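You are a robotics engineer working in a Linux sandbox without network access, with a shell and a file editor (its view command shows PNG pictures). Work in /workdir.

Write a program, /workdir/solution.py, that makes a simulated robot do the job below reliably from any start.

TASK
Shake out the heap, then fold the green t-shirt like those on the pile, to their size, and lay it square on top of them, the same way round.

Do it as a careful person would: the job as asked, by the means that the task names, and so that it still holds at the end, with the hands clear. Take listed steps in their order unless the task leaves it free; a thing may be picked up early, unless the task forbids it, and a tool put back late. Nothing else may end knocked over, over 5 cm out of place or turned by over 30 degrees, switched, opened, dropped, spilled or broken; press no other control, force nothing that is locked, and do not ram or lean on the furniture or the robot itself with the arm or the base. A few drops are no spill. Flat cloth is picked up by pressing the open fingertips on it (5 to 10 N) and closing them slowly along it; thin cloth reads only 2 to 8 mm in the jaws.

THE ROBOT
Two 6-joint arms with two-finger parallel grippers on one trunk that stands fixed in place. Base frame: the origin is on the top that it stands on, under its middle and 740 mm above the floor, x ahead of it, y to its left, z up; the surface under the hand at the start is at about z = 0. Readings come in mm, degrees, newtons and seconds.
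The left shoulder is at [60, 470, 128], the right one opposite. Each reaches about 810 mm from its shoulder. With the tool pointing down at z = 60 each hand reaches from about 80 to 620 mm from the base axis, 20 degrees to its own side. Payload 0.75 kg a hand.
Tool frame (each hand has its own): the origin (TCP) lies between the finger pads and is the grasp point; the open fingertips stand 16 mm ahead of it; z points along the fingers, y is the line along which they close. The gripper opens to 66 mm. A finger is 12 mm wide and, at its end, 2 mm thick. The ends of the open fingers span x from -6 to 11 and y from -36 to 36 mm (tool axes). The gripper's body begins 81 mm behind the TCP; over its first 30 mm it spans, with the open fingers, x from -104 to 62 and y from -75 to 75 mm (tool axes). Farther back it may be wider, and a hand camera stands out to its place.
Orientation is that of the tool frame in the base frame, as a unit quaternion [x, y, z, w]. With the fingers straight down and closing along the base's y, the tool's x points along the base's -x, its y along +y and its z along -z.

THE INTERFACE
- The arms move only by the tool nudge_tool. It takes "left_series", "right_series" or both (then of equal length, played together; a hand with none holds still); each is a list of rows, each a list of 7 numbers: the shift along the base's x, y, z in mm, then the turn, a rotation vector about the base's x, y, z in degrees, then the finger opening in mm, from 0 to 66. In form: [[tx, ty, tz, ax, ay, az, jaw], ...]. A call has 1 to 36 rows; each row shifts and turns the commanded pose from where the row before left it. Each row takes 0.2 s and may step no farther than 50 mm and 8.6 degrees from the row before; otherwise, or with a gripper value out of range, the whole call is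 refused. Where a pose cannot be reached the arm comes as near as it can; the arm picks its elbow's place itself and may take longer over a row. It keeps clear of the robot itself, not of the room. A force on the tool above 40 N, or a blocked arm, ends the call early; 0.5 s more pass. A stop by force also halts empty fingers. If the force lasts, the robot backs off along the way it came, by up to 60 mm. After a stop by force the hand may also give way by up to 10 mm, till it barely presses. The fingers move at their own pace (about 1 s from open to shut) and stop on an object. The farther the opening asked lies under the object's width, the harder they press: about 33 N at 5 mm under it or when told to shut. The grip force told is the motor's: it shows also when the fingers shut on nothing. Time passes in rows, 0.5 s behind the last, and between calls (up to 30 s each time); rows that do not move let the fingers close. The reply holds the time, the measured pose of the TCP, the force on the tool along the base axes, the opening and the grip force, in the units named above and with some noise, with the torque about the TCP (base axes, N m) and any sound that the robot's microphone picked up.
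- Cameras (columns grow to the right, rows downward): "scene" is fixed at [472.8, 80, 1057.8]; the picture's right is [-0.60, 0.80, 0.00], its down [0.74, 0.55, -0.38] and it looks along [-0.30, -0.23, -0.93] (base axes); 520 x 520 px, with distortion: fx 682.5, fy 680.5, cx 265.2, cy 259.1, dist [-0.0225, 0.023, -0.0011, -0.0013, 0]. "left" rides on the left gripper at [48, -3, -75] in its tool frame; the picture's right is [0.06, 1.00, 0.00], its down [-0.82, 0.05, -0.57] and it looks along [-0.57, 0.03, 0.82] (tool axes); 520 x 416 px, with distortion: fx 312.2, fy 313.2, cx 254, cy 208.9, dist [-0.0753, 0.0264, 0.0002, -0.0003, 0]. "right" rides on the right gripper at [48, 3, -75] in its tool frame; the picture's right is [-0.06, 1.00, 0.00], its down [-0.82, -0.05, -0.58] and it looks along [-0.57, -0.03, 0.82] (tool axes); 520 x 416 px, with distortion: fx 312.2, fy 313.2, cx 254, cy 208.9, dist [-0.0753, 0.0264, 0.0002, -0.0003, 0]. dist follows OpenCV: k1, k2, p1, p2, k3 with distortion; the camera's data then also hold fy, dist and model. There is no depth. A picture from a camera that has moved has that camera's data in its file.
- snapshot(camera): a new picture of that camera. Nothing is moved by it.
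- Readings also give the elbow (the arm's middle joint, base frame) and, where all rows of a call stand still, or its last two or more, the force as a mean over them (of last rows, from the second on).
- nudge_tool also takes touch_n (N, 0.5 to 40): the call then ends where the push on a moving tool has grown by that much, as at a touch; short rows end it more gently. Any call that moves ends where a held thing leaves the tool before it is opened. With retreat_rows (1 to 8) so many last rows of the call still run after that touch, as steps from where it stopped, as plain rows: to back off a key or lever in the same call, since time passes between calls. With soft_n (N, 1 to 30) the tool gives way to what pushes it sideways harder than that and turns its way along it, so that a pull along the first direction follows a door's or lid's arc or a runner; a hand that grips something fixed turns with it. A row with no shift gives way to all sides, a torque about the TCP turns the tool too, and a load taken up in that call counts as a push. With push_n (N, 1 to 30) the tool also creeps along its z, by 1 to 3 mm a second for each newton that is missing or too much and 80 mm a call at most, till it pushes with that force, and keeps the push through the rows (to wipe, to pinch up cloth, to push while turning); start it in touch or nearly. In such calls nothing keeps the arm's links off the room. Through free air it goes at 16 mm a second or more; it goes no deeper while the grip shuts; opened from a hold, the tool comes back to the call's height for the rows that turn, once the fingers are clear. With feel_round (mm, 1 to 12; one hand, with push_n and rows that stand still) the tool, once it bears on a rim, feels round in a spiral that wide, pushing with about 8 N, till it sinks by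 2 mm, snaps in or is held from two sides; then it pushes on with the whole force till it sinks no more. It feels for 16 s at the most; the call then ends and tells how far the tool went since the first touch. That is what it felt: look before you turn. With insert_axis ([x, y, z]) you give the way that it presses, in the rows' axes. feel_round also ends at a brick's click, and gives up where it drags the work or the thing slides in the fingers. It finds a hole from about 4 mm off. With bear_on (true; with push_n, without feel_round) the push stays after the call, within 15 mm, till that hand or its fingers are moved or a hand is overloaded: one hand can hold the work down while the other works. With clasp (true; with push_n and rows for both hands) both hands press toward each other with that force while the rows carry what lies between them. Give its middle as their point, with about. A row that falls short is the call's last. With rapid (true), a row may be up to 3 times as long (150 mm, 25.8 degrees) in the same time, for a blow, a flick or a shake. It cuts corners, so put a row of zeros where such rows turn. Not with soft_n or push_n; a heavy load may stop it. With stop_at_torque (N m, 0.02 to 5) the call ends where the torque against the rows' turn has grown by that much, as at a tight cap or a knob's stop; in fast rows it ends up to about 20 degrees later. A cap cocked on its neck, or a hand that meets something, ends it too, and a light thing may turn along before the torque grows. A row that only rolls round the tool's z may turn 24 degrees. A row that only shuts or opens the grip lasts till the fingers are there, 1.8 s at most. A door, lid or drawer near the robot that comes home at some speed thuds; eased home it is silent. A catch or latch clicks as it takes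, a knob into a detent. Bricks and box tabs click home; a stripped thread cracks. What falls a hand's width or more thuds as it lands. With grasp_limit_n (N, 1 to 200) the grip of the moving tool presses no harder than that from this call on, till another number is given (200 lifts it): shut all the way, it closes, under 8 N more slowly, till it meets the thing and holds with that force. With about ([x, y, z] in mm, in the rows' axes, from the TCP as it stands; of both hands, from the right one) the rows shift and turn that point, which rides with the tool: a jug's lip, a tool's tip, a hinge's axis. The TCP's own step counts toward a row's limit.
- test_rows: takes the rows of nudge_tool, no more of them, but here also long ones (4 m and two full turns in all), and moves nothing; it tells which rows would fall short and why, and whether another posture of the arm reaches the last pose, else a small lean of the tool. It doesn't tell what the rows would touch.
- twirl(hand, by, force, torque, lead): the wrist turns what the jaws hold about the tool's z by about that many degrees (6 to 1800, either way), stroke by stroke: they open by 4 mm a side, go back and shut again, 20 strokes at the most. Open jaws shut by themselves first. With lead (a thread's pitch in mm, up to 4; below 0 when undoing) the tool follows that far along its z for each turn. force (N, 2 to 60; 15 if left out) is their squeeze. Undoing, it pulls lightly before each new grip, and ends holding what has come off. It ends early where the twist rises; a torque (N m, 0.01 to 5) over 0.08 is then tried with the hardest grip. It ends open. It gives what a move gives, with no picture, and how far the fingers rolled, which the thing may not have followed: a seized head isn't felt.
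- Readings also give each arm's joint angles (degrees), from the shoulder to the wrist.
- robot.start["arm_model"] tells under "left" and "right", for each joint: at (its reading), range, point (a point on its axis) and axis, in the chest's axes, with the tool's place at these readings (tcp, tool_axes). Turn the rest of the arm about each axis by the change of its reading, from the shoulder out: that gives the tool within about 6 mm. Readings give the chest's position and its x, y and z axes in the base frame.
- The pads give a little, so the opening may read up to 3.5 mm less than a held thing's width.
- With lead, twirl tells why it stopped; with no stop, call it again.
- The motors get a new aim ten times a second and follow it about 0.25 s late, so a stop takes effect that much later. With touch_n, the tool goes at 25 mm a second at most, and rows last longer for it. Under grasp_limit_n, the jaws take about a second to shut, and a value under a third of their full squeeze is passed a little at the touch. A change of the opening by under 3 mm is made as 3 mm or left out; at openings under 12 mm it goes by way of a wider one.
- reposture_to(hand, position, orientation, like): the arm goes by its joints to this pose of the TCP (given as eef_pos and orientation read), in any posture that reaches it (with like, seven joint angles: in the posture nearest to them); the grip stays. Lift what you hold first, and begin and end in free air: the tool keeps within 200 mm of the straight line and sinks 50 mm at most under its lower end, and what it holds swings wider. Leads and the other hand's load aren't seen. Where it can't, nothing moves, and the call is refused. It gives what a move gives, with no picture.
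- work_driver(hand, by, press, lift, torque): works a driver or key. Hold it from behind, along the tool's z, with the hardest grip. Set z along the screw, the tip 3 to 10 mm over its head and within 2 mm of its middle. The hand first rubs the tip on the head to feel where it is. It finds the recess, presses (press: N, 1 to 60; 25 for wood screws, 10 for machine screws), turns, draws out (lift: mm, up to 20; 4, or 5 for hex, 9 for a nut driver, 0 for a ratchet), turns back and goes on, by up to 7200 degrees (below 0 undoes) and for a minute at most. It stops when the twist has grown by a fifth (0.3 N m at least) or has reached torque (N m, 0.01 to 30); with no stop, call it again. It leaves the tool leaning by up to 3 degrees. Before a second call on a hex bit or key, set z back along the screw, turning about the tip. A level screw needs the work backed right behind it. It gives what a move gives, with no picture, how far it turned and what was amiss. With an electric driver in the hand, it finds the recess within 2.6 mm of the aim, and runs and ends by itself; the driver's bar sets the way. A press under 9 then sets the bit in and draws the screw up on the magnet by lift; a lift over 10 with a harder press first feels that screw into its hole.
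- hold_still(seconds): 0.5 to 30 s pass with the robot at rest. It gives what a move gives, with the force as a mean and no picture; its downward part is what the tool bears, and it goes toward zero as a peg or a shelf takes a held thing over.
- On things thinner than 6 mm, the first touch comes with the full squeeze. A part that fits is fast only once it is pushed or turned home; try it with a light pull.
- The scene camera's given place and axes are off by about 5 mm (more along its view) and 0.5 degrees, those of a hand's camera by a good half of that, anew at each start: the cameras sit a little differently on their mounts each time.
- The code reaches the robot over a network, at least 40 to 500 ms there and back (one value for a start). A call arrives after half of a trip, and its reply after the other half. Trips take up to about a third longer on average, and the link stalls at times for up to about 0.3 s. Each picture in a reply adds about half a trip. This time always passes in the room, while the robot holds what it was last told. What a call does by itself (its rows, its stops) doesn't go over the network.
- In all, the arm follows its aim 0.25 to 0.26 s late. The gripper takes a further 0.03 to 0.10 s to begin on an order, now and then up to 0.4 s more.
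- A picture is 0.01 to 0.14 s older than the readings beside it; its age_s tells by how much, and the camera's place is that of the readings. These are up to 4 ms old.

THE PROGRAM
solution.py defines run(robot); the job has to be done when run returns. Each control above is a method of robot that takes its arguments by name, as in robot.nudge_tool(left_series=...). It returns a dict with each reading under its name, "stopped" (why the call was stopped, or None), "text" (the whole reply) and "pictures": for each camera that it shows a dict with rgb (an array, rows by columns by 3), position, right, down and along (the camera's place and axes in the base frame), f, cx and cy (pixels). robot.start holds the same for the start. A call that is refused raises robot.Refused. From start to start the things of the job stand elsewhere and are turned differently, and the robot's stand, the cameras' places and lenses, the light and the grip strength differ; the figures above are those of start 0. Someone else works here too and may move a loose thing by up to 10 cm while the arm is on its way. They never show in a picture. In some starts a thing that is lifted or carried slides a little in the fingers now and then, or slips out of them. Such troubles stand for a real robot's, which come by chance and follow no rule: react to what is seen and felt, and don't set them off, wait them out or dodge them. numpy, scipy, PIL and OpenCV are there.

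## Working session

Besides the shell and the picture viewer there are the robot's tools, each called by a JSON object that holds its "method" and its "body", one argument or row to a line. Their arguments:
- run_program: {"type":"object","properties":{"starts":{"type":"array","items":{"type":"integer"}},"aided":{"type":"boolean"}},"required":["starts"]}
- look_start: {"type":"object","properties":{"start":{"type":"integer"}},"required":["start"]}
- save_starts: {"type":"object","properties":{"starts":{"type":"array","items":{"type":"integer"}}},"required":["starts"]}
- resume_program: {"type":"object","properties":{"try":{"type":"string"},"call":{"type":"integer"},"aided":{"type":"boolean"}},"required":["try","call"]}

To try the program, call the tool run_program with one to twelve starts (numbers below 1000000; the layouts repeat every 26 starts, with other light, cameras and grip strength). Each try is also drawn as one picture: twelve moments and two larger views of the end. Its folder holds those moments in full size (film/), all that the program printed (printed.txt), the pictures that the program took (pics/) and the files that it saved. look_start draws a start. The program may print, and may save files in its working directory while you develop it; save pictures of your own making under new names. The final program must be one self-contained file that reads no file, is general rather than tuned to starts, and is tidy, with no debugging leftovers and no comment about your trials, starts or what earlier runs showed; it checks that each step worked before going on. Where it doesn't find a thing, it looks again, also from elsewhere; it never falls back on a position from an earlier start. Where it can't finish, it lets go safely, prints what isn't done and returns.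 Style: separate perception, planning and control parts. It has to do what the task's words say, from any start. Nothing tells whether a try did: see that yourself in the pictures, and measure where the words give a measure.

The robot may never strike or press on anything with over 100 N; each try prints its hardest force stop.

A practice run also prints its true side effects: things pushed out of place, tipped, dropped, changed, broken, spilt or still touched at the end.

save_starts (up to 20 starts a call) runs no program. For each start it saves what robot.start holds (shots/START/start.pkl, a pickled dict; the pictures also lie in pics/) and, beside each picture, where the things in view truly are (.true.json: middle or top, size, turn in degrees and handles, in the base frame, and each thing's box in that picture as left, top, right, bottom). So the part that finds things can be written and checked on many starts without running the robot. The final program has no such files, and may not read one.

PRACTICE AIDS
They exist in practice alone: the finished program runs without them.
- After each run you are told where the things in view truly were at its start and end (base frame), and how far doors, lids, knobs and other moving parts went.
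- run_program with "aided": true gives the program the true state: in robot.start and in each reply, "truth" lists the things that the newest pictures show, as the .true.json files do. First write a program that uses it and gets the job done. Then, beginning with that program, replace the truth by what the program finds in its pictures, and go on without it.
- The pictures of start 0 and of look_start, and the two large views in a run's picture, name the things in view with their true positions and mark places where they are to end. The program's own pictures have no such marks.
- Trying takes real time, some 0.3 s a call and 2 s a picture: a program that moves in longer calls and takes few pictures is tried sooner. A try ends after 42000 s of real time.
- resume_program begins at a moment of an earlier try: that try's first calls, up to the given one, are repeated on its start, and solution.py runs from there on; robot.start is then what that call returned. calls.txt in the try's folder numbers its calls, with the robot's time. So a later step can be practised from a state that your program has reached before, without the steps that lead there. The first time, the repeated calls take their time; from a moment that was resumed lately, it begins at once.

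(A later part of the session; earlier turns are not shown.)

```bash
cd /workdir && cat src/c_plan.py
```

```text
# ----------------------------------------------------------------------------- planning: the arms
# A pose is six numbers: the place of the fingertips, then yaw (the heading of the ridge that the
# fingers pinch up), roll (about that ridge) and tilt (about the line along which they close).

TIP = 16.0
UPPER_ARM, UPPER_ARM_BEND, FOREARM, HAND_LENGTH, FULL_REACH = 305.9, 11.25, 300.0, 216.0, 795.0
HAND_BALLS = np.array([[0, 22, -21, 12], [0, -22, -21, 12], [0, 28, -61, 20], [0, -28, -61, 20],
                       [0, 55, -113, 24], [0, -55, -113, 24], [0, 0, -130, 46], [0, 0, -176, 42],
                       [0, 0, -216, 46], [-60, 0, -131, 26], [-92, 0, -136, 32], [44, 0, -104, 20]], float)
BALL_RADII = np.r_[HAND_BALLS[:, 3], 48, 45, 42, 40, 40, 40]
ROOM_BACK, ROOM_FRONT, ROOM_SIDE = -190, 555, 548
ATTITUDES = np.stack(np.meshgrid(np.arange(0, 360, 15.0), np.arange(-60, 61, 12.0), np.arange(-66, 67, 11.0),
                                 indexing="ij"), -1)
APPROACH, HOVER, PILE_MARGIN = 130, 45, 16
FORBIDDEN = 1e4


def euler(order, *angles):
    return Rotation.from_euler(order, np.stack(angles, -1), degrees=True).as_matrix()


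def axes_of(poses):
    yaw, roll, tilt = np.reshape(poses, (-1, 6))[:, 3:].T
    return euler("ZXY", yaw, roll, 180 - tilt)


def poses_of(tips, axes):
    yaw, roll, pitch = Rotation.from_matrix(axes).as_euler("ZXY", degrees=True).T
    return np.c_[tips, yaw, roll, wrap(180 - pitch)]


def shifted(poses, shift):
    return poses + np.r_[shift, np.zeros(6 - len(shift))]


def gaps(balls, others):
    """The free space between two arms."""
    squares = (balls ** 2).sum(-1)[..., None] + (others ** 2).sum(-1)[..., None, :]
    distance = np.sqrt(abs(squares - 2 * balls @ np.swapaxes(others, -1, -2)))
    return (distance - BALL_RADII[:, None] - BALL_RADII).min((-1, -2))


def tightness(slack):
    """The cost of having only this much room."""
    return np.where(slack < 0, FORBIDDEN - 100 * slack, 3 * np.exp(-np.maximum(slack, 0) / 8))


class Arm:
    """The joints and the bulk of one arm, with its elbow up."""

    def __init__(self, shoulder):
        self.shoulder = np.asarray(shoulder, float)

    def solve(self, poses):
        """The joint angles for poses, balls that enclose the arm, and how far the joints are from their ends."""
        tips, axes = np.reshape(poses, (-1, 6))[:, :3], axes_of(poses)
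        wrist = tips - HAND_LENGTH * axes[:, :, 2] - self.shoulder
        out, reach, swing = norm(wrist[:, :2]), norm(wrist), heading(wrist.T)

        def corner(link, other):
            return np.degrees(np.arccos(np.clip((link ** 2 + reach ** 2 - other ** 2) / (2 * link * reach), -1, 1)))

        slope = heading((wrist[:, 2], out))
        upper, lower = slope - corner(UPPER_ARM, FOREARM), slope + corner(FOREARM, UPPER_ARM)
        hand = np.swapaxes(euler("ZY", swing, lower), 1, 2) @ axes
        lift, elbow_angle = upper - UPPER_ARM_BEND, lower - upper + UPPER_ARM_BEND
        twist, spin = heading(hand[:, :, 2].T), heading((-hand[:, 2, 0], hand[:, 2, 1]))
        bend = np.degrees(np.arccos(np.clip(hand[:, 2, 2], -1, 1)))
        elbow = UPPER_ARM * euler("ZY", swing, upper)[:, :, 2]
        share = np.linspace(0, 0.85, 6)[:, None]
        balls = np.concatenate([tips[:, None] + HAND_BALLS[:, :3] @ np.swapaxes(axes, 1, 2),
                                self.shoulder + elbow[:, None] * (1 - share) + wrist[:, None] * share], 1)
        slack = np.min([596 - reach, (out - 80) / 3, 3 * (68 - lift), 3 * (172 - elbow_angle), 3 * (bend - 17),
                        3 * (122 - bend), 150 - abs(twist), 162 - abs(spin)], axis=0)
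        return np.c_[swing, lift, elbow_angle, twist, bend, spin], balls, slack

    def poses(self, joints):
        swing, lift, elbow_angle, twist, bend, spin = np.reshape(joints, (-1, 6)).T
        forearm = euler("ZY", swing, lift + elbow_angle)
        axes = forearm @ euler("ZYZ", twist, bend, spin)
        wrist = UPPER_ARM * euler("ZY", swing, lift + UPPER_ARM_BEND)[:, :, 2] + FOREARM * forearm[:, :, 2]
        return poses_of(self.shoulder + wrist + HAND_LENGTH * axes[:, :, 2], axes)


@dataclass
class Hold:
    """A pinch and the way that the fingertips are to go with it."""

    track: np.ndarray       # from the pinch to where the cloth is let go
    ridge: float            # the best heading for the pinched ridge
    inward: np.ndarray      # where to try again if the fingers shut on nothing
    jaw: float = 30.0
    turn: object = 0.0      # of the cloth about the vertical, at each point of the track
    lean: object = 0.0      # the level part of the direction that the fingers should point in
    stiffness: float = 1.0  # how much it harms to twist the cloth against the fingers
    sways: tuple = ()       # (index, shift): the hand must be able to move so from that point of the track
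    price: float = 0.0      # what speaks against this hold
    thinnest: float = 0.0   # a narrower grip has missed some of the layers
    sweep: object = 0.0     # how the opened fingers go on, to brush the released edge down
    peek: object = 0.0      # how far beside the pinch the hand hovers, to see an edge of the cloth


def cheapest_attitudes(costs, stiffness):
    """The cheapest way through the grid of attitudes, one step at most from each stage to the next."""
    prices = (1.0 * stiffness, 0.2 + 0.05 * stiffness ** 2, 0.7 * stiffness)
    totals = [costs[0]]
    for cost in costs[1:]:
        total = totals[-1]
        for axis, price in enumerate(prices):
            index = np.arange(total.shape[axis])
            before, after = (total.take(index + k, axis, mode="clip" if axis else "wrap") for k in (-1, 1))
            total = np.minimum(total, np.minimum(before, after) + price)
        totals.append(total + cost)
    shape = costs[0].shape
    steps = np.array(list(itertools.product((-1, 0, 1), repeat=3)))
    way = [np.argmin(totals[-1])]
    for total in totals[-2::-1]:
        near = np.ravel_multi_index((np.unravel_index(way[-1], shape) + steps).T, shape, mode=("wrap", "clip", "clip"))
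        way.append(near[np.argmin(total.ravel()[near] + abs(steps) @ prices)])
    return totals[-1].min(), way[::-1]


class Options:
    """All attitudes that one hand could have along a hold, and what they cost.

    The stages are the approach, the hover, the points of the track, the sweep and the retreat.
    """

    def __init__(self, planner, hand, hold):
        count = len(hold.track)
        home = planner.arms[hand].shoulder[:2]
        first, last = hold.track[0], hold.track[-1] + hold.sweep
        points = np.vstack([first + at(25 * unit(home - first[:2]), APPROACH), first + hold.peek + (0, 0, HOVER),
                            hold.track, last, last + at(15 * unit(home - last[:2]), 70)])
        stage = np.r_[0, 0, np.arange(count), count - 1, count - 1]
        self.poses = np.concatenate(np.broadcast_arrays(points[:, None], ATTITUDES.reshape(-1, 3)), -1)
        self.poses[..., 3] += hold.ridge + np.broadcast_to(hold.turn, count)[stage, None]
        size = self.poses.shape[:2]
        slack, balls = planner.slack(hand, self.poses)
        self.balls = balls.reshape(*size, -1, 3)
        self.arm = planner.arms[hand]
        pointing = axes_of(self.poses)[:, :2, 2].reshape(*size, 2)
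        lean = np.broadcast_to(hold.lean, (count, 2))[stage, None]
        self.costs = tightness(slack).reshape(size) + 30 / count * norm(pointing - lean) ** 2
        yaw, roll, tilt = ATTITUDES.reshape(-1, 3).T
        self.costs[2] += (FORBIDDEN * ((roll != 0) | (abs(tilt) > 45)) + (tilt / 22) ** 2
                          + 14 * (hold.stiffness * np.sin(np.radians(yaw))) ** 2)
        for index, shift in hold.sways:
            self.costs[2 + index] += tightness(planner.slack(hand, shifted(self.poses[2 + index], shift))[0])
        self.costs[0] += hold.price
        self.stiffness = hold.stiffness

    def choose(self, others=None):
        """The cost, poses and balls of the best way that keeps clear of the other arm."""
        costs = self.costs.copy()
        if others is not None:
            for cost, balls, other in zip(costs, self.balls, others):
                free = cost < FORBIDDEN
                cost[free] += tightness(gaps(balls[free], other) - 14)
        costs[2] += costs[1]
        for _ in range(6):
            total, way = cheapest_attitudes(np.delete(costs, 1, 0).reshape(-1, *ATTITUDES.shape[:3]), self.stiffness)
            chosen = np.arange(len(costs)), np.insert(way, 1, way[1])
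            spin = self.arm.solve(self.poses[chosen])[0][:, 5]
            wraps = np.flatnonzero(abs(np.diff(spin)) > 180)
            if not len(wraps):
                break
            limit = abs(spin[wraps[0]:wraps[0] + 2]).min() - 4
            costs += FORBIDDEN * (abs(self.arm.solve(self.poses)[0][:, 5]) > limit).reshape(costs.shape)
        return total + FORBIDDEN * len(wraps), self.poses[chosen], self.balls[chosen]


class Planner:
    """Finds poses and ways that the arms can take without touching each other or the room."""

    def __init__(self, start):
        self.arms = {h: Arm(np.add(start["arm_model"][h]["point"][1], start["chest position"])) for h in HANDS}
        self.pile = None
        self.mounts = {}
        for hand in HANDS:
            axes = Rotation.from_quat(start[hand + "_orientation"]).as_matrix()
            camera = Camera(start["pictures"][hand], True)
            self.mounts[hand] = (camera.position - start[hand + "_eef_pos"]) @ axes - (0, 0, TIP), camera.axes @ axes

    def slack(self, hand, poses):
        """How much room each pose leaves, and the balls that enclose the arm there."""
        _, balls, slack = self.arms[hand].solve(poses)
        plan, low = balls[..., :2], balls[..., 2] - BALL_RADII
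        front = ROOM_FRONT
        foot = np.where(low < 30, 105, np.where(low < 190, 65, -999))
        limits = [ROOM_SIDE - abs(plan[..., 1]), plan[..., 0] - ROOM_BACK, norm(plan) - np.where(low < 70, 56, 42),
                  norm(plan - self.arms[hand].shoulder[:2]) - foot]
        if self.pile is not None:
            outside = np.maximum(abs(self.pile.local(plan)) - self.pile.size / 2 - PILE_MARGIN, 0)
            limits.append(np.hypot(norm(outside), np.maximum(balls[..., 2] - PILE_TOP, 0)))
            front = max(front, self.pile.corners()[:, 0].max() + 130)
        limits.append(front - plan[..., 0])
        return np.min([slack, low[:, 4:].min(1), (np.min(limits, axis=0) - BALL_RADII).min(1)], axis=0), balls

    def rest(self, hand):
        return np.array([330, 440 * SIDE[hand], 220, -6 * SIDE[hand], 0, 0], float)

    def carry(self, holds):
        """The cost of some holds and each hand's poses for them."""
        if any(norm(hold.track - self.arms[hand].shoulder).max() > FULL_REACH for hand, hold in holds.items()):
            return np.inf, {}
        options = {hand: Options(self, hand, hold) for hand, hold in holds.items()}
        ways = {hand: options[hand].choose() for hand in holds}

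        def total(ways):
            return sum(way[0] for way in ways.values())

        def in_turn(first, second):
            answer = options[second].choose(ways[first][2])
            lead = options[first].choose(answer[2])
            return {first: lead, second: options[second].choose(lead[2]) if answer[0] >= FORBIDDEN else answer}

        if len(ways) == 2 and total(ways) < FORBIDDEN and gaps(ways["left"][2], ways["right"][2]).min() < 30:
            ways = min(in_turn(*HANDS), in_turn(*HANDS[::-1]), key=total)
        return total(ways), {hand: way[1] for hand, way in ways.items()}

    def swings(self, hand, start, goal):
        """Some free ways, by the joints, from one pose to another: their detour, poses and balls."""
        arm, share = self.arms[hand], np.linspace(0, 1, 31)[:, None]
        first, last = arm.solve([start, goal])[0]
        floor = np.minimum(np.minimum(start[2] + 250 * share, goal[2] + 250 * (1 - share)) - 6, APPROACH - 6).T
        need = min(0, *self.slack(hand, [start, goal])[0]) - 2
        found = []
        for scales in (np.linspace(0, 1, 60), np.linspace(0.5, 2.5, 600)):
            detours = np.random.default_rng(0).normal(size=(len(scales), 6)) * (12, 10, 14, 14, 18, 14) * scales[:, None]
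            poses = arm.poses(first + (last - first) * share + np.sin(np.pi * share) * detours[:, None])
            slack, balls = self.slack(hand, poses)
            poses, slack, balls = (a.reshape(len(scales), len(share), *a.shape[1:]) for a in (poses, slack, balls))
            free = (slack.min(1) > need) & (poses[..., 2] > floor).all(1)
            found += [(norm(detours[i]), poses[i], balls[i]) for i in np.flatnonzero(free)]
            if found:
                break
        found.sort(key=lambda way: way[0])
        return found[:3] + found[3::max(1, len(found) // 7)]

    def route(self, starts, goals):
        """Poses that bring the empty hands to their goals together, or None."""
        ways = [self.swings(h, starts[h], goals[h]) if h in goals else [(0, None, self.slack(h, starts[h])[1])]
                for h in HANDS]
        best, lowest = None, FORBIDDEN
        for left, right in itertools.product(*ways):
            gap = gaps(left[2], right[2])
            cost = 0.05 * (left[0] + right[0]) + tightness(gap.min() - min(10, gap[0] - 2, gap[-1] - 2))
            if cost < lowest:
                best, lowest = {h: way[1] for h, way in zip(HANDS, (left, right)) if h in goals}, cost
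        return best

    def hover(self, hand, point):
        """The most upright pose with the fingertips at this point."""
        poses = np.concatenate(np.broadcast_arrays(point, ATTITUDES.reshape(-1, 3)), -1)
        spin = self.arms[hand].solve(poses)[0][:, 5]
        return poses[np.argmin(tightness(self.slack(hand, poses)[0]) + norm(poses[:, 4:]) / 10 + abs(spin) / 60)]

    def viewpoint(self, hand, points):
        """The cost and the pose from which the hand's camera sees most of these points from above."""
        place, camera_axes = self.mounts[hand]
        attitudes = ATTITUDES.reshape(-1, 3)
        axes = axes_of(np.c_[0 * attitudes, attitudes])
        middle = points.mean(0)
        homeward = Frame(middle[:2], heading(self.arms[hand].shoulder - middle))
        found = []
        for height, aside in itertools.product((280, 340, 400), ((0, 0), (80, 0), (-80, 0), (0, 80), (0, -80))):
            eye = at(homeward.world(aside), middle[2] + height)
            poses = np.c_[eye - axes @ place, attitudes]
            local = (points - eye) @ axes @ camera_axes.T
            u, v = np.moveaxis(local[..., :2] / np.maximum(local[..., 2:], 1), -1, 0)
            lost = behind_fingers(1.15 * u, v + 0.05) | (abs(u) > 0.74) | (abs(v) > 0.6)
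            cost = tightness(self.slack(hand, poses)[0]) + 80 * lost.mean(1) + norm(aside) / 20 + height / 200
            found.append((cost.min(), poses[np.argmin(cost)]))
        return min(found, key=lambda view: view[0])
```

```bash
cd /workdir && cat src/c_ways.py && cat src/d_move.py
```

```text
# ----------------------------------------------------------------------------- planning: the cloth
# The shirt stays face up. A fold is made by lifting both ends of its line, so that the flap hangs
# down, and by laying the line down again on a slant, so that the flap trails under the rest.
# Each plan is a list of alternatives; an alternative gives a hold for each hand that takes part.

SHAKE_DEPTH = 100
LINE_JAW, LINE_INSET, LINE_LENGTH, LINE_LEAN, LINE_SWEEP, LINE_SHAKES = 40, 20, 410, 0.4, 18, 1
TUCK_STRETCH = 3
STACK_LEAN, STACK_JAW, STACK_BITE, STACK_STRETCH, STACK_SWEEP, STACK_STIFF = 0.5, 66, 22, 4, 15, 3
SPREAD_SPAN, TIP_JAW = 442, 38
TOP_SPARE, PRINT_ASIDE, ROUNDING, LEAST_SPAN, END_SHORT, PAT_GAP, PAT_HEIGHT = 12, 4, 2, 82, 15, 8, 46
BOARD_RIM, BOARD_GYRATION = 18, 92

# Ways of the fingertips, as (distance ahead of where they end, height).
SPREAD_WAY = [(-110, 375), (-195, 325), (-195, 275), (-140, 218), (-70, 182), (10, 167), (95, 164), (80, 128),
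              (50, 82), (22, 44), (0, 14)]
SIDE_WAY = [(-260, 360), (-305, 325), (-280, 262), (-225, 200), (-168, 140), (-113, 88), (-65, 50), (-30, 26), (0, 12)]
TUCK_WAY = [(0, 0), (-12, 35), (-35, 80), (-70, 122), (-120, 158), (-168, 170), (-160, 142), (-120, 108), (-80, 70),
            (-45, 40), (-20, 22), (0, 12)]
PEEL_WAY = [(0, 0), (-5, 45), (-18, 100), (-35, 160), (-50, 220), (-50, 270)]
STACK_WAY = [(-232, 275), (-228, 245), (-225, 220), (-188, 183), (-142, 142), (-96, 98), (-55, 60), (-23, 35), (0, 20)]
DRAG_WAY = [(-1, 500), (-0.9, 430), (-0.7, 320), (-0.48, 200), (-0.26, 90), (-0.11, 35), (0, 15)]


@dataclass
class Hang:
    """How the shirt hangs between the hands, and how they lay it down."""

    span: float
    height: float
    shakes: int
    way: list
    lean: float = 0.0
    sweep: float = 0.0


def spread_hang(higher):
    return Hang(SPREAD_SPAN, 395, 2, [(x, z + higher * (120 < z < 200)) for x, z in SPREAD_WAY])


def line_hang(length):
    return Hang(length - 2 * LINE_INSET, 395, LINE_SHAKES, SIDE_WAY, LINE_LEAN, LINE_SWEEP)


def either_way(first, second):
    return [dict(zip(HANDS, pair)) for pair in ((first, second), (second, first))]


def trailing(count, last, lean):
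    """A lean that grows over the last points of a track."""
    return np.r_[np.zeros(count - last), np.linspace(0, 1, last)][:, None] * lean


def tip_grip(shirt, tip, depth=20):
    """A pinch just inside a corner, with its ridge pointing into the cloth."""
    inward = shirt.inward(tip)
    return Hold(at([tip + depth * inward], 0), heading(inward), inward, TIP_JAW)


def line_grip(end, inward):
    """A pinch through both faces of the shirt, just inside one end of a fold line."""
    return Hold(at([end + LINE_INSET * inward], 0), heading(inward), inward, LINE_JAW, stiffness=2, thinnest=2.3)


def plan_hang(grips, goal, hang):
    """Lifts the shirt by a left and a right grip, spreads it, and lays it down along the goal's axis."""
    pinches = np.array([grip.track[0, :2] for grip in grips])
    middle, span = pinches.mean(0), norm(pinches[0] - pinches[1])
    leftward = goal.across * np.sign(goal.across[1])
    swing = wrap(heading(leftward) - heading(pinches[0] - pinches[1]))
    top = np.array([285, goal.origin[1]])
    shares = np.array([0, 0, 0.08, 0.22, 0.38, 0.54, 0.7, 0.86, 1, 1])
    heights = np.r_[np.linspace(0, hang.height, len(shares) - 1), hang.height]
    spans = np.r_[span + (0.88 * hang.span - span) * shares[:-1] ** (1.5 if span < 0.88 * hang.span else 0.3), hang.span]
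    progress = np.r_[shares, np.ones(len(hang.way))]

    def hold(grip, side, shift):
        outward = side * direction(heading(leftward) - swing * (1 - progress))
        lift = at(middle + (top - middle) * shares[:, None] + outward[:len(shares)] * spans[:, None] / 2, heights)
        lay = [at(goal.world((x, 0)) + (shift, 0) + outward[-1] * (hang.span - 12 * (z > 250)) / 2, z) for x, z in hang.way]
        turn = swing + wrap(heading(-outward[0]) - heading(grip.inward))
        lean = -0.35 * progress[:, None] * outward + trailing(len(progress), 5, -hang.lean * goal.along)
        sways = [(len(lift) - 1, (0, 0, -SHAKE_DEPTH))] if hang.shakes else []
        return replace(grip, track=np.vstack([lift, lay]), turn=turn * progress, lean=lean, sways=sways,
                       price=abs(shift) / 3, sweep=at(hang.sweep * goal.along, 3))

    return [{hand: hold(grip, SIDE[hand], shift) for hand, grip in zip(HANDS, grips)} for shift in (0, 25, -25)]


def plan_drag(hand, grip, start, end):
    """Lifts the shirt high by one point and lays it out in a line, so that its farthest corner lies at the start."""
    lay = np.array([at(end + share * (end - start), z) for share, z in DRAG_WAY])
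    shares = np.linspace(0, 1, 9)[:-1, None]
    track = np.vstack([grip.track[0] + (lay[0] - grip.track[0]) * shares ** (2, 2, 1), lay])
    return {hand: replace(grip, track=track, stiffness=0.5, sways=[(len(shares), (0, 0, -SHAKE_DEPTH))])}


def plan_tuck(grips, outward):
    """Raises a fold line until its flap hangs free, and lays it back where it was, with the flap under it."""
    distance, height = np.transpose(TUCK_WAY)
    holds = []
    for grip in grips:
        stretch = TUCK_STRETCH * np.minimum(np.arange(len(height)) / 3, 1)[:, None] * grip.inward
        track = at(grip.track[0, :2] + distance[:, None] * outward - stretch, height)
        holds.append(replace(grip, track=track, lean=trailing(len(track), 5, -LINE_LEAN * outward),
                             sweep=at(LINE_SWEEP * outward, 3)))
    return either_way(*holds)


def slid(pile, distance, turn):
    """The pile's box after it has gone this far to its left, along an arc that turns it."""
    return pile.moved(distance * direction(pile.angle + 90 + turn / 2), turn)


def plan_push(hand, pile, distance, turn):
    """Slides the pile by the edge of its board, with the open fingertips on the table."""
    way = np.sign(distance)
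    contact = np.array([np.clip(np.radians(turn) / distance * BOARD_GYRATION ** 2, -60, 60),
                        -way * (pile.size[1] / 2 + BOARD_RIM + 6)])
    shares = np.array([0, 0, 0.33, 0.67, 1])
    boards = [slid(pile, share * distance, share * turn) for share in shares]
    track = at([board.world(contact) for board in boards], 0)
    track[0, :2] -= 30 * way * pile.across
    return [{hand: Hold(track, pile.angle + 90, None, OPEN, turn * shares, 0.33 * way * pile.across, stiffness=40,
                        sweep=at(-25 * way * boards[-1].across, 15))}]


def cross_fold(strip, pile):
    """A frame on the middle of the strip's cross fold, facing the hem, and how far to either side to pinch.

    The pinches take in the inner edges of the flaps, where those hang in balance with their sleeves.
    """
    box = Box(strip.outline, -90)
    star = box.local(strip.star)
    middle = Frame(box.world((star[0] + COLLAR_AHEAD - pile.size[0] - TOP_SPARE, 0)), box.angle + 90)
    centre = middle.local(MAP_POINTS[strip.print].mean(0))[0] - PRINT_ASIDE
    edges = np.array([middle.local(strip.end(middle, 0, way))[0] for way in (-1, 1)])
    reach = np.clip(2 * abs(edges - centre) + 2 * ROUNDING - BODY_WIDTH / 2 + STACK_BITE, 25, 70)
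    pinches = centre + (-1, 1) * (reach + max(0, LEAST_SPAN - reach.sum()) / 2)
    return Frame(middle.world((edges.mean(), 0)), box.angle + 180), edges.mean() - pinches


def plan_stacking(start, pinches, pile):
    """Lifts the strip by its cross fold and lays it on the pile, collar first, with the hem end under it."""
    end = Frame(pile.world((END_SHORT - pile.size[0] / 2, 0)), pile.angle + 180)
    turn = wrap(end.angle - start.angle)
    rise = np.array([at(start.world((x, 0)), z + 3) for x, z in PEEL_WAY])
    lay = np.array([at(end.world((x, 0)), z + PILE_TOP) for x, z in STACK_WAY])
    swing = np.linspace(at(rise[-1], lay[0, 2]), lay[0], 6)[:-1]
    progress = np.r_[np.zeros(len(rise)), np.linspace(0, 1, 6)[:-1], np.ones(len(lay))]
    stretch = STACK_STRETCH * np.minimum(np.arange(len(progress)), 1)[:, None]
    holds = []
    for aside in pinches:
        outward = np.sign(aside) * direction(start.angle + 90 + turn * progress)
        holds.append(Hold(np.vstack([rise, swing, lay]) + at((abs(aside) + stretch) * outward, 0), start.angle + 90,
                          outward[0], STACK_JAW, turn * progress, trailing(len(progress), 5, -STACK_LEAN * end.along),
                          STACK_STIFF, thinnest=4.4, sweep=at(STACK_SWEEP * end.along, 3), peek=at(25 * outward[0], 0)))
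    return either_way(*holds)


def plan_pat(hand, pile, place, inward):
    """Pats the top shirt's edge in to a place on the pile's edge, with the sides of the open fingertips."""
    inward = inward @ pile.axes
    track = at(pile.world(place) - np.array([[50], [25], [PAT_GAP]]) * inward, PAT_HEIGHT)
    return [{hand: Hold(track, heading(inward), None, OPEN, lean=-0.15 * inward, stiffness=10, sweep=at(-30 * inward, 5))}]


# ----------------------------------------------------------------------------- control

OPEN, EMPTY, PRESS, RELEASE = 66.0, 1.0, 7.0, 12.0


class Hands:
    """Moves the hands and keeps track of what they were last told."""

    def __init__(self, robot, planner):
        self.robot, self.planner, self.reading = robot, planner, robot.start
        self.aim = {hand: self.pose(hand) for hand in HANDS}
        self.jaw = {hand: OPEN for hand in HANDS}

    def pose(self, hand):
        axes = Rotation.from_quat([self.reading[hand + "_orientation"]]).as_matrix()
        return poses_of(self.reading[hand + "_eef_pos"] + TIP * axes[:, :, 2], axes)[0]

    def holds(self, hand):
        return self.jaw[hand] == 0 and self.reading[hand + "_grip_width"] > EMPTY

    def camera(self, name):
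        return Camera(self.robot.snapshot(camera=name)["pictures"][name], name in HANDS)

    def play(self, poses, **options):
        """Sends one row for each pose; returns the poses that are left if one of them was out of reach."""
        for first in range(0, max(map(len, poses.values())), 36):
            series = {}
            for hand in poses:
                part = np.vstack([self.aim[hand], poses[hand][first:first + 36]])
                axes = axes_of(part)
                turns = Rotation.from_matrix(axes[1:] @ np.swapaxes(axes[:-1], 1, 2)).as_rotvec(degrees=True)
                shifts = np.diff(part[:, :3] - TIP * axes[:, :, 2], axis=0)
                series[hand + "_series"] = np.c_[shifts, turns, np.full(len(shifts), self.jaw[hand])].tolist()
                self.aim[hand] = part[-1]
            self.reading = self.robot.nudge_tool(**series, **options)
            short = re.search(r"out of reach\D*(\d+)", self.reading["text"])
            if self.reading["stopped"] or short:
                self.aim.update({hand: self.pose(hand) for hand in poses})
            if self.reading["stopped"]:
                raise Setback(self.reading["stopped"])
            if short:
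                return {hand: way[first + int(short[1]):] for hand, way in poses.items()}
        return {}

    def move(self, waypoints, step=44.0, **options):
        """Goes through the waypoints together, by this many mm a row at most."""
        for _ in range(8):
            ways = {hand: np.vstack([self.aim[hand], way]) for hand, way in waypoints.items()}
            lengths = []
            for way in ways.values():
                way[:, 3] = np.unwrap(way[:, 3], period=360)
                axes = Rotation.from_matrix(axes_of(way))
                turns = np.degrees((axes[1:] * axes[:-1].inv()).magnitude())
                lengths += [norm(np.diff(way[:, :3], axis=0)) / step, turns / 7.5]
            clock = np.r_[0, np.cumsum(np.max(lengths, axis=0) + 1e-6)]
            ticks = np.linspace(0, clock[-1], int(clock[-1]) + 2)[1:]
            waypoints = self.play({hand: np.transpose([np.interp(ticks, clock, column) for column in way.T])
                                   for hand, way in ways.items()}, **options)
            if not any(map(len, waypoints.values())):
                return
        raise Setback("a pose was out of reach")

    def settle(self, goals):
        """Makes up for what the soft joints leave the fingertips short of their goals."""
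        errors = {hand: goal[:2] - self.pose(hand)[:2] for hand, goal in goals.items()}
        if max(map(norm, errors.values())) > 3:
            self.move({hand: shifted(self.aim[hand], np.clip(error, -12, 12)) for hand, error in errors.items()})

    def travel(self, goals):
        """Takes the hands to these poses, one after the other if need be."""
        goals = {h: goal for h, goal in goals.items() if norm(goal[:3] - self.aim[h][:3]) > 1
                 or norm(wrap(goal[3:] - self.aim[h][3:])) > 1}
        self.jaw.update({hand: OPEN for hand in goals if not self.holds(hand)})
        while goals:
            choices = [goals] + [{hand: goal} for hand, goal in goals.items() if len(goals) > 1]
            route = next(filter(None, (self.planner.route(self.aim, choice) for choice in choices)), None)
            if route is None:
                raise Setback("there is no free way for the hands")
            self.move(route)
            goals = {hand: goal for hand, goal in goals.items() if hand not in route}

    def rest(self, **others):
        """Takes the hands out of the scene camera's view, but for those that are given another pose."""
        self.travel({hand: others.get(hand, self.planner.rest(hand)) for hand in HANDS})

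    def work_jaws(self, jaws, rows=1, **options):
        self.jaw.update(jaws)
        self.play({hand: np.tile(self.aim[hand], (rows, 1)) for hand in jaws}, **options)

    def press(self, jaws):
        """Lets the open fingertips sink until they bear on the cloth."""
        for _ in range(4):
            before = {hand: self.pose(hand)[2] for hand in jaws}
            self.work_jaws(jaws, rows=2, push_n=PRESS)
            if all(self.reading[h + "_ft_force"][2] > PRESS or before[h] - self.pose(h)[2] < 1 for h in jaws):
                return

    def touch(self, poses, jaws):
        """Sets the open fingertips down at these poses and presses them on."""
        goals = {hand: shifted(pose, (0, 0, 3) - 7 * axes_of(pose)[0, :, 2]) for hand, pose in poses.items()}
        self.jaw.update(jaws)
        self.move({hand: [shifted(goal, (0, 0, 25)), goal] for hand, goal in goals.items()}, step=14)
        self.settle(goals)
        self.press(jaws)

    def ease(self, hands):
        """Takes note of how far pressing has moved the fingertips."""
        for hand in hands:
            pointing = axes_of(self.aim[hand])[0, :, 2]
            self.aim[hand] = shifted(self.aim[hand], pointing * ((self.pose(hand) - self.aim[hand])[:3] @ pointing))

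    def pinch(self, poses, holds):
        """Shuts the fingertips on the cloth, and again a little farther on where they caught too little."""
        waiting = list(poses)
        for attempt in range(4):
            jaws = {hand: holds[hand].jaw for hand in waiting}
            if attempt:
                self.work_jaws(jaws)
            self.touch({hand: shifted(poses[hand], 6 * attempt * holds[hand].inward) for hand in waiting}, jaws)
            self.work_jaws(dict.fromkeys(waiting, 0), push_n=PRESS)
            self.ease(waiting)
            waiting = [hand for hand in waiting if not self.holds(hand)
                       or attempt < 2 and self.reading[hand + "_grip_width"] < holds[hand].thinnest]
            if not waiting:
                return
        raise Setback("the fingers did not get the cloth")

    def check_grips(self, hands):
        if not all(map(self.holds, hands)):
            raise Setback("the cloth slipped out of the fingers")

    def carry(self, waypoints, step=30.0):
        self.check_grips(waypoints)
        self.move(waypoints, step)
        self.check_grips(waypoints)

    def steer(self, waypoints, parts):
        """Carries the cloth in parts, making up in each for what the soft joints left the hands short before."""
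        for part in parts:
            lags = {hand: np.clip(self.aim[hand][:3] - self.pose(hand)[:3], -30, 30) for hand in waypoints}
            self.carry({hand: shifted(way[part], lags[hand]) for hand, way in waypoints.items()})

    def shake(self, times):
        stroke = np.array([-1, -1, 0, 0] * times)[:, None] * (0, 0, SHAKE_DEPTH, 0, 0, 0)
        self.play({hand: self.aim[hand] + stroke for hand in filter(self.holds, HANDS)}, rapid=True)

    def let_go(self, retreats):
        self.work_jaws({hand: self.reading[hand + "_grip_width"] + RELEASE for hand in retreats})
        self.move(retreats, step=20)

    def get_clear(self, hands=HANDS):
        """Sets down whatever is still held, opens the fingers and raises them off the cloth."""
        for hand in filter(self.holds, hands):
            low = np.tile(self.aim[hand], (12, 1))
            low[:, 2] = np.linspace(low[0, 2], min(low[0, 2], 40), len(low))
            slack = self.planner.slack(hand, low)[0]
            with suppress(Setback):
                self.move({hand: low[np.logical_and.accumulate(slack >= min(slack[0], 0))]})
        for hand in hands:
            if self.jaw[hand] == 0:
                with suppress(Setback):
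                    self.work_jaws({hand: 30})
            if self.aim[hand][2] < APPROACH:
                homeward = unit(self.planner.arms[hand].shoulder[:2] - self.aim[hand][:2])
                raised = [shifted(self.aim[hand], at(back * homeward, APPROACH - self.aim[hand][2])) for back in (0, 25, -25, 50, -50)]
                with suppress(Setback):
                    self.move({hand: max(raised, key=lambda pose: min(self.planner.slack(hand, pose)[0][0], 20))})
```

```bash
cd /workdir && cat src/b_see.py && cat src/dev.py
```

```text
# ----------------------------------------------------------------------------- perception

CELL = 2.0
MAP_CORNER = np.array([-160.0, -560.0])
MAP_POINTS = MAP_CORNER + CELL * np.stack(np.meshgrid(np.arange(400), np.arange(560)), -1)


def disc(radius):
    size = 2 * int(round(radius / CELL)) + 1
    return cv2.getStructuringElement(cv2.MORPH_ELLIPSE, (size, size))


def grow(mask, radius):
    """Widens a map region, or shrinks it for a negative radius."""
    operation = cv2.dilate if radius > 0 else cv2.erode
    return operation(mask.astype(np.uint8), disc(abs(radius))) > 0


def area(mask):
    return mask.sum() * CELL ** 2


def regions(mask, least):
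    """The connected parts of a map region that have at least this area, largest first."""
    _, labels, stats, _ = cv2.connectedComponentsWithStats(mask.astype(np.uint8))
    sizes = stats[1:, cv2.CC_STAT_AREA] * CELL ** 2
    return [labels == i + 1 for i in np.argsort(-sizes) if sizes[i] >= least]


def outline_of(mask):
    contours, _ = cv2.findContours(mask.astype(np.uint8), cv2.RETR_EXTERNAL, cv2.CHAIN_APPROX_NONE)
    return MAP_CORNER + CELL * max(contours, key=cv2.contourArea)[:, 0]


def region_of(polygon):
    mask = np.zeros(MAP_POINTS.shape[:2], np.uint8)
    cv2.fillPoly(mask, [np.round((polygon - MAP_CORNER) / CELL).astype(np.int32)], 1)
    return mask > 0


def sample(layer, points):
    cells = (np.asarray(points, float).reshape(-1, 2) - MAP_CORNER) / CELL
    return map_coordinates(layer.astype(np.float32, copy=False), cells.T[::-1], order=1, mode="nearest")


def is_green(rgb):
    r, g, b = np.moveaxis(rgb.astype(np.float32), -1, 0)
    rest = (r + b) / 2
    return ((g - rest) > 0.11 * (g + rest + 15)) & (g > r)


def yellowness(rgb):
    r, g, b = np.moveaxis(rgb.astype(np.float32), -1, 0)
    return (np.minimum(r, g) - b) / (r + g + b + 30)


def behind_fingers(u, v):
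    """Whether the open fingers hide these normalised points of a hand camera's picture."""
    return (v > -0.29 + 0.28 * (abs(u) - 0.3)) & (abs(u) > 0.26 + 0.26 * (v + 0.25))


class Camera:
    """A picture and where it was taken from."""

    def __init__(self, picture, on_hand):
        self.rgb, self.on_hand = np.asarray(picture["rgb"]), on_hand
        self.position = np.array(picture["position"], float)
        self.axes = np.array([picture[k] for k in ("right", "down", "along")], float)
        self.focal = np.array([picture["f"], picture.get("fy", picture["f"])], float)
        self.centre = np.array([picture["cx"], picture["cy"]], float)
        self.distortion = np.array(picture.get("dist", [0] * 5), float)

    def top_view(self, height):
        """The picture laid on the map at this height, and which cells it shows."""
        local = (at(MAP_POINTS, height) - self.position) @ self.axes.T
        depth = np.maximum(local[..., 2], 1e-3)
        u, v = np.clip(local[..., 0] / depth, -2, 2), np.clip(local[..., 1] / depth, -2, 2)
        k1, k2, p1, p2, k3 = self.distortion
        r2 = u * u + v * v
        gain = 1 + r2 * (k1 + r2 * (k2 + r2 * k3))
        bent = np.stack([u * gain + 2 * p1 * u * v + p2 * (r2 + 2 * u * u),
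                         v * gain + 2 * p2 * u * v + p1 * (r2 + 2 * v * v)], -1)
        pixels = (self.centre + self.focal * bent).astype(np.float32)
        shown = ((pixels > 1) & (pixels < np.array(self.rgb.shape[1::-1]) - 2)).all(-1) & (r2 < 2)
        if self.on_hand:
            shown &= ~behind_fingers(u, v) & (norm(MAP_POINTS - self.position[:2]) < 2 * (self.position[2] - height))
        return cv2.remap(self.rgb, pixels, None, cv2.INTER_LINEAR), shown

    def cloth_edge_rays(self):
        """Directions to points on the edges of green cloth."""
        green = is_green(cv2.GaussianBlur(self.rgb, (0, 0), 1.2)).astype(np.uint8)
        green = cv2.morphologyEx(cv2.morphologyEx(green, cv2.MORPH_OPEN, np.ones((3, 3))), cv2.MORPH_CLOSE, np.ones((9, 9)))
        contours, _ = cv2.findContours(green, cv2.RETR_LIST, cv2.CHAIN_APPROX_NONE)
        pixels = np.vstack([np.zeros((1, 2))] + [c[::3, 0] for c in contours if cv2.contourArea(c) > 1500])
        matrix = np.array([[self.focal[0], 0, self.centre[0]], [0, self.focal[1], self.centre[1]], [0, 0, 1]])
        flat = cv2.undistortPoints(pixels[:, None], matrix, self.distortion)[:, 0]
        inside = ((pixels > 5) & (pixels < np.array(self.rgb.shape[1::-1]) - 6)).all(-1)
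        return at(flat[inside & ~behind_fingers(1.08 * flat[:, 0], flat[:, 1] + 0.02)], 1.0) @ self.axes


class TopView:
    """What pictures show of one level, on the map."""

    def __init__(self, camera, height=2.0):
        self.height = height
        self.rgb, shown = camera.top_view(height)
        self.green = grow(grow(is_green(self.rgb) & shown, -2), 2)
        light = self.rgb.mean(-1)
        bare = shown & ~self.green
        self.table_light = np.percentile(light[bare], 60) if bare.any() else 255.0
        self.seen = shown & ~grow(grow(bare & (light < 0.42 * self.table_light), -4), 6)

    def fill_from(self, other):
        new = other.seen & ~grow(self.seen, -6)
        self.rgb[new], self.green[new] = other.rgb[new], other.green[new]
        self.seen |= new

    def edge_distance(self):
        """Distance to the edge of the green, negative inside."""
        inside = self.green.astype(np.uint8)
        distance = cv2.distanceTransform(1 - inside, cv2.DIST_L2, 5) - cv2.distanceTransform(inside, cv2.DIST_L2, 5)
        return cv2.GaussianBlur(np.clip(distance, -500, 500) * CELL, (0, 0), 1)


def find_star(view, within):
    """The middle of the print's yellow star, if it shows in this region."""
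    yellow = cv2.GaussianBlur(yellowness(view.rgb), (0, 0), 1.5) * within
    return MAP_POINTS[regions(yellow > 0.7 * yellow.max(), 0)[0]].mean(0) if yellow.max() > 0.1 else None


class Cloth:
    """One green thing in a top view: its region, outline and print."""

    def __init__(self, view, green):
        self.view = view
        closed = region_of(outline_of(grow(grow(green, 34), -34)))
        self.print = np.zeros_like(green)
        light = view.rgb.mean(-1)
        for gap in regions(closed & ~green & view.seen, 500):
            rim = grow(gap, 4) & ~gap
            if green[rim].mean() > 0.68 and np.percentile(light[gap], 60) > 0.9 * view.table_light:
                self.print |= gap
        self.star = find_star(view, grow(closed, -6))
        self.outline = outline_of(green | grow(self.print, 2))
        self.mask = region_of(self.outline)
        self.centre = MAP_POINTS[self.mask].mean(0)
        self.hidden = MAP_POINTS[grow(self.mask, 8) & ~self.mask & ~view.seen]

    def extreme(self, towards, near=None, within=np.inf):
        """The point of the outline that lies farthest in a direction, if need be near a place."""
        points = self.outline
        if near is not None:
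            distance = norm(points - near)
            points = points[distance <= max(within, distance.min() + 10)]
        reach = points @ towards
        return points[reach > reach.max() - 1.5].mean(0)

    def collar(self, angle):
        """A frame between the tips of the collar, if they show about this way from the print's star."""
        frame = Frame(self.star, angle)
        for _ in range(2):
            left, right = (self.extreme(frame.along, frame.world((COLLAR_AHEAD, side * COLLAR_ASIDE)), 38) for side in (1, -1))
            middle = (left + right) / 2
            frame = Frame(self.star, heading(unit(middle - self.star) + direction(heading(left - right) - 90)))
        return Frame(middle, angle) if 85 < norm(left - right) < 128 and 52 < norm(middle - self.star) < 100 else None

    def end(self, frame, across, way):
        """Where a line beside the frame's axis leaves the cloth, ahead or behind."""
        local = frame.local(self.outline)
        miss = abs(local[:, 1] - across)
        return frame.world((way * (way * local[miss < miss.min() + 3, 0]).max(), across))

    def long_edge(self, angle, side):
        """A frame on the line that touches this side of the cloth near both of its ends."""
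        for _ in range(2):
            frame = Frame(self.centre, angle)
            along, across = frame.local(self.outline).T
            ends = [self.outline[np.argmax(np.where(zone, side * across, -np.inf))]
                    for zone in (along < along.min() + 110, along > along.max() - 130)]
            angle = heading(ends[1] - ends[0])
        return Frame(np.mean(ends, 0), angle)

    def inward(self, point, radius=36):
        """The direction from a point of the outline into the cloth."""
        nearby = MAP_POINTS[self.mask]
        return unit(nearby[norm(nearby - point) < radius].mean(0) - point)

    def tips(self):
        """The corners of the outline and how sharp they are (0 to 1)."""
        kernel = disc(22).astype(np.float32)
        cover = sample(cv2.filter2D(self.mask.astype(np.float32), -1, kernel / kernel.sum()), self.outline)
        found = []
        for i in np.argsort(cover):
            if cover[i] < 0.47 and all(norm(self.outline[i] - p) > 30 for p, _ in found):
                found.append((self.outline[i], min(1.0, (0.53 - cover[i]) / 0.25)))
        return found

    def diagonal(self):
        """The two sharp corners that lie farthest apart, the left one first."""
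        tips = self.tips() + [(self.extreme(towards), 0) for towards in direction(np.array([90, -90]))]
        pair = max(itertools.combinations(tips, 2), key=lambda p: norm(p[0][0] - p[1][0]) + 40 * (p[0][1] + p[1][1]))
        return sorted((point for point, _ in pair), key=lambda point: -point[1])

    def upward(self):
        """The direction in which the print's tree points to its star."""
        printed = MAP_POINTS[grow(self.mask, -4) & ~self.view.green & (norm(MAP_POINTS - self.star) < 40)]
        return unit((self.star - printed).sum(0))

    def sleeve_tips(self):
        """Two corners that lie like the sleeves' tips on both sides of the star, the left one first; or None."""
        if self.star is None:
            return None
        tips = [point for point, _ in self.tips() if -60 < norm(point - self.star) - SLEEVE_OUT < 35]
        pairs = [(a, b) for a, b in itertools.combinations(tips, 2)
                 if unit(a - self.star) @ unit(b - self.star) < -0.8 and abs(unit(a - b) @ self.upward()) < 0.5]
        pair = max(pairs, key=lambda p: norm(p[0] - p[1]), default=None)
        return pair and sorted(pair, key=lambda point: -point[1])

    def ends(self):
        """Frames on the middle of the hem and of the collar, if both lie open between the spread sleeves; or None."""
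        across = np.subtract(*self.sleeve_tips())
        frame = Frame(self.star, heading(self.upward() - unit(across) * (unit(across) @ self.upward())))
        left, right = (self.extreme(unit(side * frame.across - 1.3 * frame.along)) for side in (1, -1))
        hem, collar = Frame((left + right) / 2, heading(left - right) - 90), self.collar(frame.angle)
        hem_open = abs(norm(left - right) - HEM_WIDTH) < 35 and abs(frame.local(hem.origin)[1]) < 70
        shoulders = [frame.local(self.end(frame, aside, 1))[0] for aside in (95, -95)]
        return (hem, collar) if collar and hem_open and min(shoulders) > 26 else None


def local_offset(camera, view, focus, expected):
    """Where the view has the cloth's edges near the focus less where a hand camera has them, and how many agree."""
    rays = camera.cloth_edge_rays()
    rays = rays[rays[:, 2] < -0.5 * norm(rays)]
    points = (camera.position + rays * ((view.height - camera.position[2]) / rays[:, 2:]))[:, :2] + expected
    points = points[sample(grow(view.seen, -4), points) > 0.5]
    distance = norm(points - focus)
    if np.count_nonzero(distance < 90) < 8:
        return expected, 0.0
    weight = np.exp(-((distance - distance.min()) / max(32, 1.2 * distance.min())) ** 2)
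    weight /= weight.sum()
    shifts = np.array(list(itertools.product(np.arange(-39, 40, 1.5), repeat=2)))
    errors = abs(sample(view.edge_distance(), points + shifts[:, None]).reshape(len(shifts), -1))
    best = np.argmin(np.log1p((errors / 2.5) ** 2) @ weight + (norm(shifts) / 26) ** 2)
    return expected + shifts[best], (errors[best] < 5) @ weight


def register(camera, tip, view, focus):
    """Corrects a hand camera's pose so that the cloth's edges in its picture match the view.

    Returns where the fingertips are on the map less where they are read, and the share of the
    edges near the focus that agree.
    """
    rays = camera.cloth_edge_rays()
    rays = rays[rays[:, 2] < -0.45 * norm(rays)]
    distance, seen = view.edge_distance(), grow(view.seen, -8)

    def pose(change):
        turn = Rotation.from_rotvec(change[3:], degrees=True).as_matrix()
        return tip + change[:3] + turn @ (camera.position - tip), turn

    def ground(change, rays):
        position, turn = pose(change)
        turned = rays @ turn.T
        return (position + turned * ((view.height - position[2]) / turned[:, 2:]))[:, :2]

    points = ground(np.zeros(6), rays)
    scope = max(170.0, camera.position[2])
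    usable = (norm(points - focus) < scope) & (sample(seen, points) > 0.5)
    rays, points = rays[usable], points[usable]
    if len(rays) < 12:
        return None, 0.0
    weight = np.exp(-norm(points - focus) / (0.4 * scope)) + 0.05
    weight *= 60 / weight.sum()
    spread = np.array([14, 14, 5, 3.5, 3.5, 3.5])

    def misfit(change):
        error = sample(distance, ground(change, rays)) / 2.5
        return np.r_[np.sign(error) * np.sqrt(weight * np.log1p(error ** 2)), change / spread]

    shifts = np.array(list(itertools.product(range(-36, 37, 4), repeat=2)), float)
    errors = sample(distance, points + shifts[:, None]).reshape(len(shifts), -1)
    coarse = np.minimum(abs(errors), 14) @ weight + 0.04 * norm(shifts) ** 2
    starts = [np.zeros(6), np.r_[shifts[np.argmin(coarse)], 0, 0, 0, 0]]
    best = min((least_squares(misfit, s + 0.01, x_scale=spread, diff_step=None, max_nfev=40) for s in starts),
               key=lambda result: result.cost).x
    agreement = (abs(sample(distance, ground(best, rays))) < 6) @ weight / weight.sum()
    camera.position, turn = pose(best)
    camera.axes = camera.axes @ turn.T
    return best[:3], agreement



# ============================ development only
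import time as _time, json as _json, traceback as _tb
_log=open('log.txt','w'); _t0=_time.time(); _S={'n':0,'truth':[]}
def log(*a): print(*a,file=_log,flush=True)
def _I(v): return np.round(np.array(v,float)).astype(int).tolist()
class _Robot:
    def __init__(s,r): s.r=r; s.start=r.start; s.Refused=r.Refused; s.keep(r.start)
    def keep(s,l):
        for t in l.get('truth') or []:
            k=t['name']+('top' if t['name'].startswith('folded') and t['centre'][2]>30 else ''); _S[k]=t
        return l
    def nudge_tool(s,**k):
        l=s.keep(s.r.nudge_tool(**k)); _S['n']+=1
        for ln in l['text'].split('\n'):
            if not any(k in ln.split(':')[0] for k in('clock','eef','orient','ft_','grip_w','finger_f','joint angles','joints allow','elbow','chest','mean force','so far')): log('     !',ln[:200])
        return l
    def snapshot(s,**k):
        _S['n']+=1; return s.keep(s.r.snapshot(**k))
def _tee():
    t=_S.get('green t-shirt')
    if t:
        K=np.array(t['corners'])[:,:2]
        log('     tee own',_I(t['own_corners']),'neck',_I(t['neck']),'open',t['lies_open'],'top',t['top_z'],'corners',_I(K),'sides',_I(norm(K-np.roll(K,1,0))))
def _pile():
    t=_S.get('folded green t-shirttop')
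    return (_I(t['centre'][:2]),wrap(t['yaw']+90)) if t else None
def _wrap(cls,name,after=None,before=None):
    f=getattr(cls,name) if cls else globals()[name]
    def g(*a,**k):
        if before: before(*a,**k)
        t=_time.process_time()
        try: r=f(*a,**k)
        except (Setback,GiveUp) as e:
            if not getattr(e,'told',0): log('SETBACK in',name,':',e); e.told=1
            raise
        _S['cpu']=_time.process_time()-t
        if after: after(r,*a,**k)
        return r
    if cls: setattr(cls,name,g)
    else: globals()[name]=g
def _show(tag):
    def f(r,s,*a,**k):
        l=s.reading; o='%s #%d t%.1f w%.0f'%(tag,_S['n'],l['clock'],_time.time()-_t0)
        for h in (a[0] if a and isinstance(a[0],dict) else HANDS): o+=' | %s %s c%s F%s w%.1f'%(h[0],_I(s.pose(h)[:3]),_I(np.r_[s.aim[h][:3],wrap(s.aim[h][3:])]),_I(l[h+'_ft_force']),l[h+'_grip_width'])
        log(o.replace(', ',','))
    return f
for _n in('let_go','carry','shake','settle','press'): _wrap(Hands,_n,_show(_n))
_wrap(Hands,'work_jaws',lambda r,s,j,**k: _show('  shut')(r,s,j) if min(j.values())==0 else None)
_wrap(Hands,'play'); _wrap(Hands,'travel'); _wrap(Job,'take'); _wrap(Eyes,'offset'); _wrap(Eyes,'from_above')
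_wrap(None,'register',lambda r,c,tip,v,f,*a,**k: log('  register #%d'%_S['n'],_I(tip),None if r[0] is None else _I(r[0]),'agree %.2f cpu %.1f'%(r[1],_S['cpu'])))
_wrap(None,'local_offset',lambda r,c,v,f,e: log('  offset #%d'%_S['n'],_I(f),_I(r[0]),'exp',_I(e),'agree %.2f'%r[1],_I(_S['green t-shirt']['neck']) if 'green t-shirt' in _S else ''))
_wrap(Planner,'carry',lambda r,s,holds: log('  plan cost %.1f cpu %.1f'%(r[0],_S['cpu']),*[(h[0],_I(np.r_[w[2,:2],wrap(w[2,3:])]),_I(np.r_[w[-2,:2],wrap(w[-2,3:])])) for h,w in r[1].items()]))
_wrap(Options,'__init__',lambda r,s,p,h,hold: [log('    blocked',h,i,_I(s.poses[i,0,:3]),_I((FORBIDDEN-c.min())/100)) for i,c in enumerate(s.costs) if c.min()>=FORBIDDEN])
_wrap(Eyes,'find_shirt',lambda r,s,*a: (log('LOOK #%d'%_S['n'],*(('centre',_I(r.centre),'area',_I(area(r.mask)),'print',_I(area(r.print)),'star',None if r.star is None else _I(r.star),'diag',_I(norm(np.subtract(*r.diagonal())))) if r else ('NONE',))),_tee()))
_wrap(Eyes,'sight_pile',lambda r,*a: log('PILE #%d'%_S['n'],r and (_I(r.box.origin),round(r.box.angle,1),_I(r.box.size),'star',_I(r.box.local(r.top.star)),len(r.top.hidden)),'true',_pile()))
_wrap(Eyes,'find_pile',lambda r,*a: log('PILE close',_I(r.origin),round(r.angle,1),'true',_pile()))
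def _top(r,s):
    b=s.sighting.box; L=b.local(r.outline); _S['k']=_S.get('k',0)+1
    log('TOP #%d'%_S['n'],'pile',_pile()); _tee(); log('     seen','over',_I(L.max(0)-b.size/2),_I(-L.min(0)-b.size/2),'fill %.2f'%(area(r.mask)/Box(r.outline,0).size.prod()),'star',None if r.star is None else _I(b.local(r.star)))
    A,B=np.meshgrid(np.arange(160,-160,-1.),np.arange(150,-150,-1.),indexing='ij'); c=copy.copy(_S['cam']); G=globals(); keep=G['MAP_POINTS']; G['MAP_POINTS']=b.world(np.dstack([A,B]))
    im=c.top_view(r.view.height)[0][...,::-1].copy(); G['MAP_POINTS']=keep
    cv2.polylines(im,[np.round((160,150)-b.local(s.sighting.top.outline))[:,::-1].astype(np.int32)],True,(0,0,255),1); cv2.imwrite('top_%d.png'%_S['k'],im)
_wrap(Eyes,'top_of_pile',_top)
_wrap(Hands,'camera',lambda r,*a:_S.update(cam=r))
_wrap(None,'cross_fold',lambda r,s,p: log('CROSS',_I(r[0].origin),round(r[0].angle,1),_I(r[1]),'box',_I(Box(s.outline,-90).size),'star',_I(r[0].local(s.star))))
for _n in('drag_by_corner','hang_by_diagonal','hang_by_sleeves','take_off_pile','recover','fold_first_side','fold_second_side','stack','push_pile','pat'):
    _wrap(Job,_n,before=lambda *a,_n=_n,**k: _step(_n))
_LIMIT=3600
def _step(n):
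    log('STEP',n)
    if n[:4] in('drag','hang','take','fold') and _time.time()-_t0>_LIMIT: raise GiveUp('dev time limit')
_wrap(Job,'folded_so_far')
def _save(r,*a):
    if r:
        import pickle,gzip; _S['look']='look_%03d'%_S['n']; _S['im']=im=r.view.rgb[...,::-1].copy(); im[~r.view.seen]//=2; cv2.imwrite(_S['look']+'.png',im)
        cv2.imwrite(_S['look']+'m.png',(r.view.green*100+r.view.seen*50).astype(np.uint8))
_wrap(Eyes,'find_shirt',_save)
def _mark(s,poses,holds):
    for h,o in holds.items(): cv2.circle(_S['im'],_I((o.track[0,:2]-MAP_CORNER)/CELL),3,(0,0,255) if h=='right' else (255,0,0),-1)
    cv2.imwrite(_S['look']+'g.png',_S['im'])
_wrap(Hands,'pinch',before=_mark)
for _n in [n for n in list(globals()) if n.startswith('plan_') and n!='plan_drag']:
    _wrap(None,_n,before=lambda *a,_n=_n,**k: log(_n.upper(),*[(_I(x.origin),round(x.angle,1),_I(getattr(x,'size',0))) if isinstance(x,Frame) else _I(x) for x in a if not isinstance(x,(Cloth,str,Hang,Hold,dict)) and not (isinstance(x,list) and isinstance(x[0],Hold))]))
_run=run
def run(robot):
    if _KEYS:
        p=robot.start['pictures']; k=p['left']['f']*7+p['scene']['f']+3*p['scene']['position'][0]
        v=_KEYS[min(_KEYS,key=lambda q:abs(q-k))]; log('VARIANT',v); exec(v,globals())
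    r=_Robot(robot)
    try: _run(r)
    except Exception as e: log(_tb.format_exc()); print('CRASH',repr(e)[:150])
    r.snapshot(camera='scene'); log('END #%d'%_S['n'],'pile',_pile()); _tee()
```

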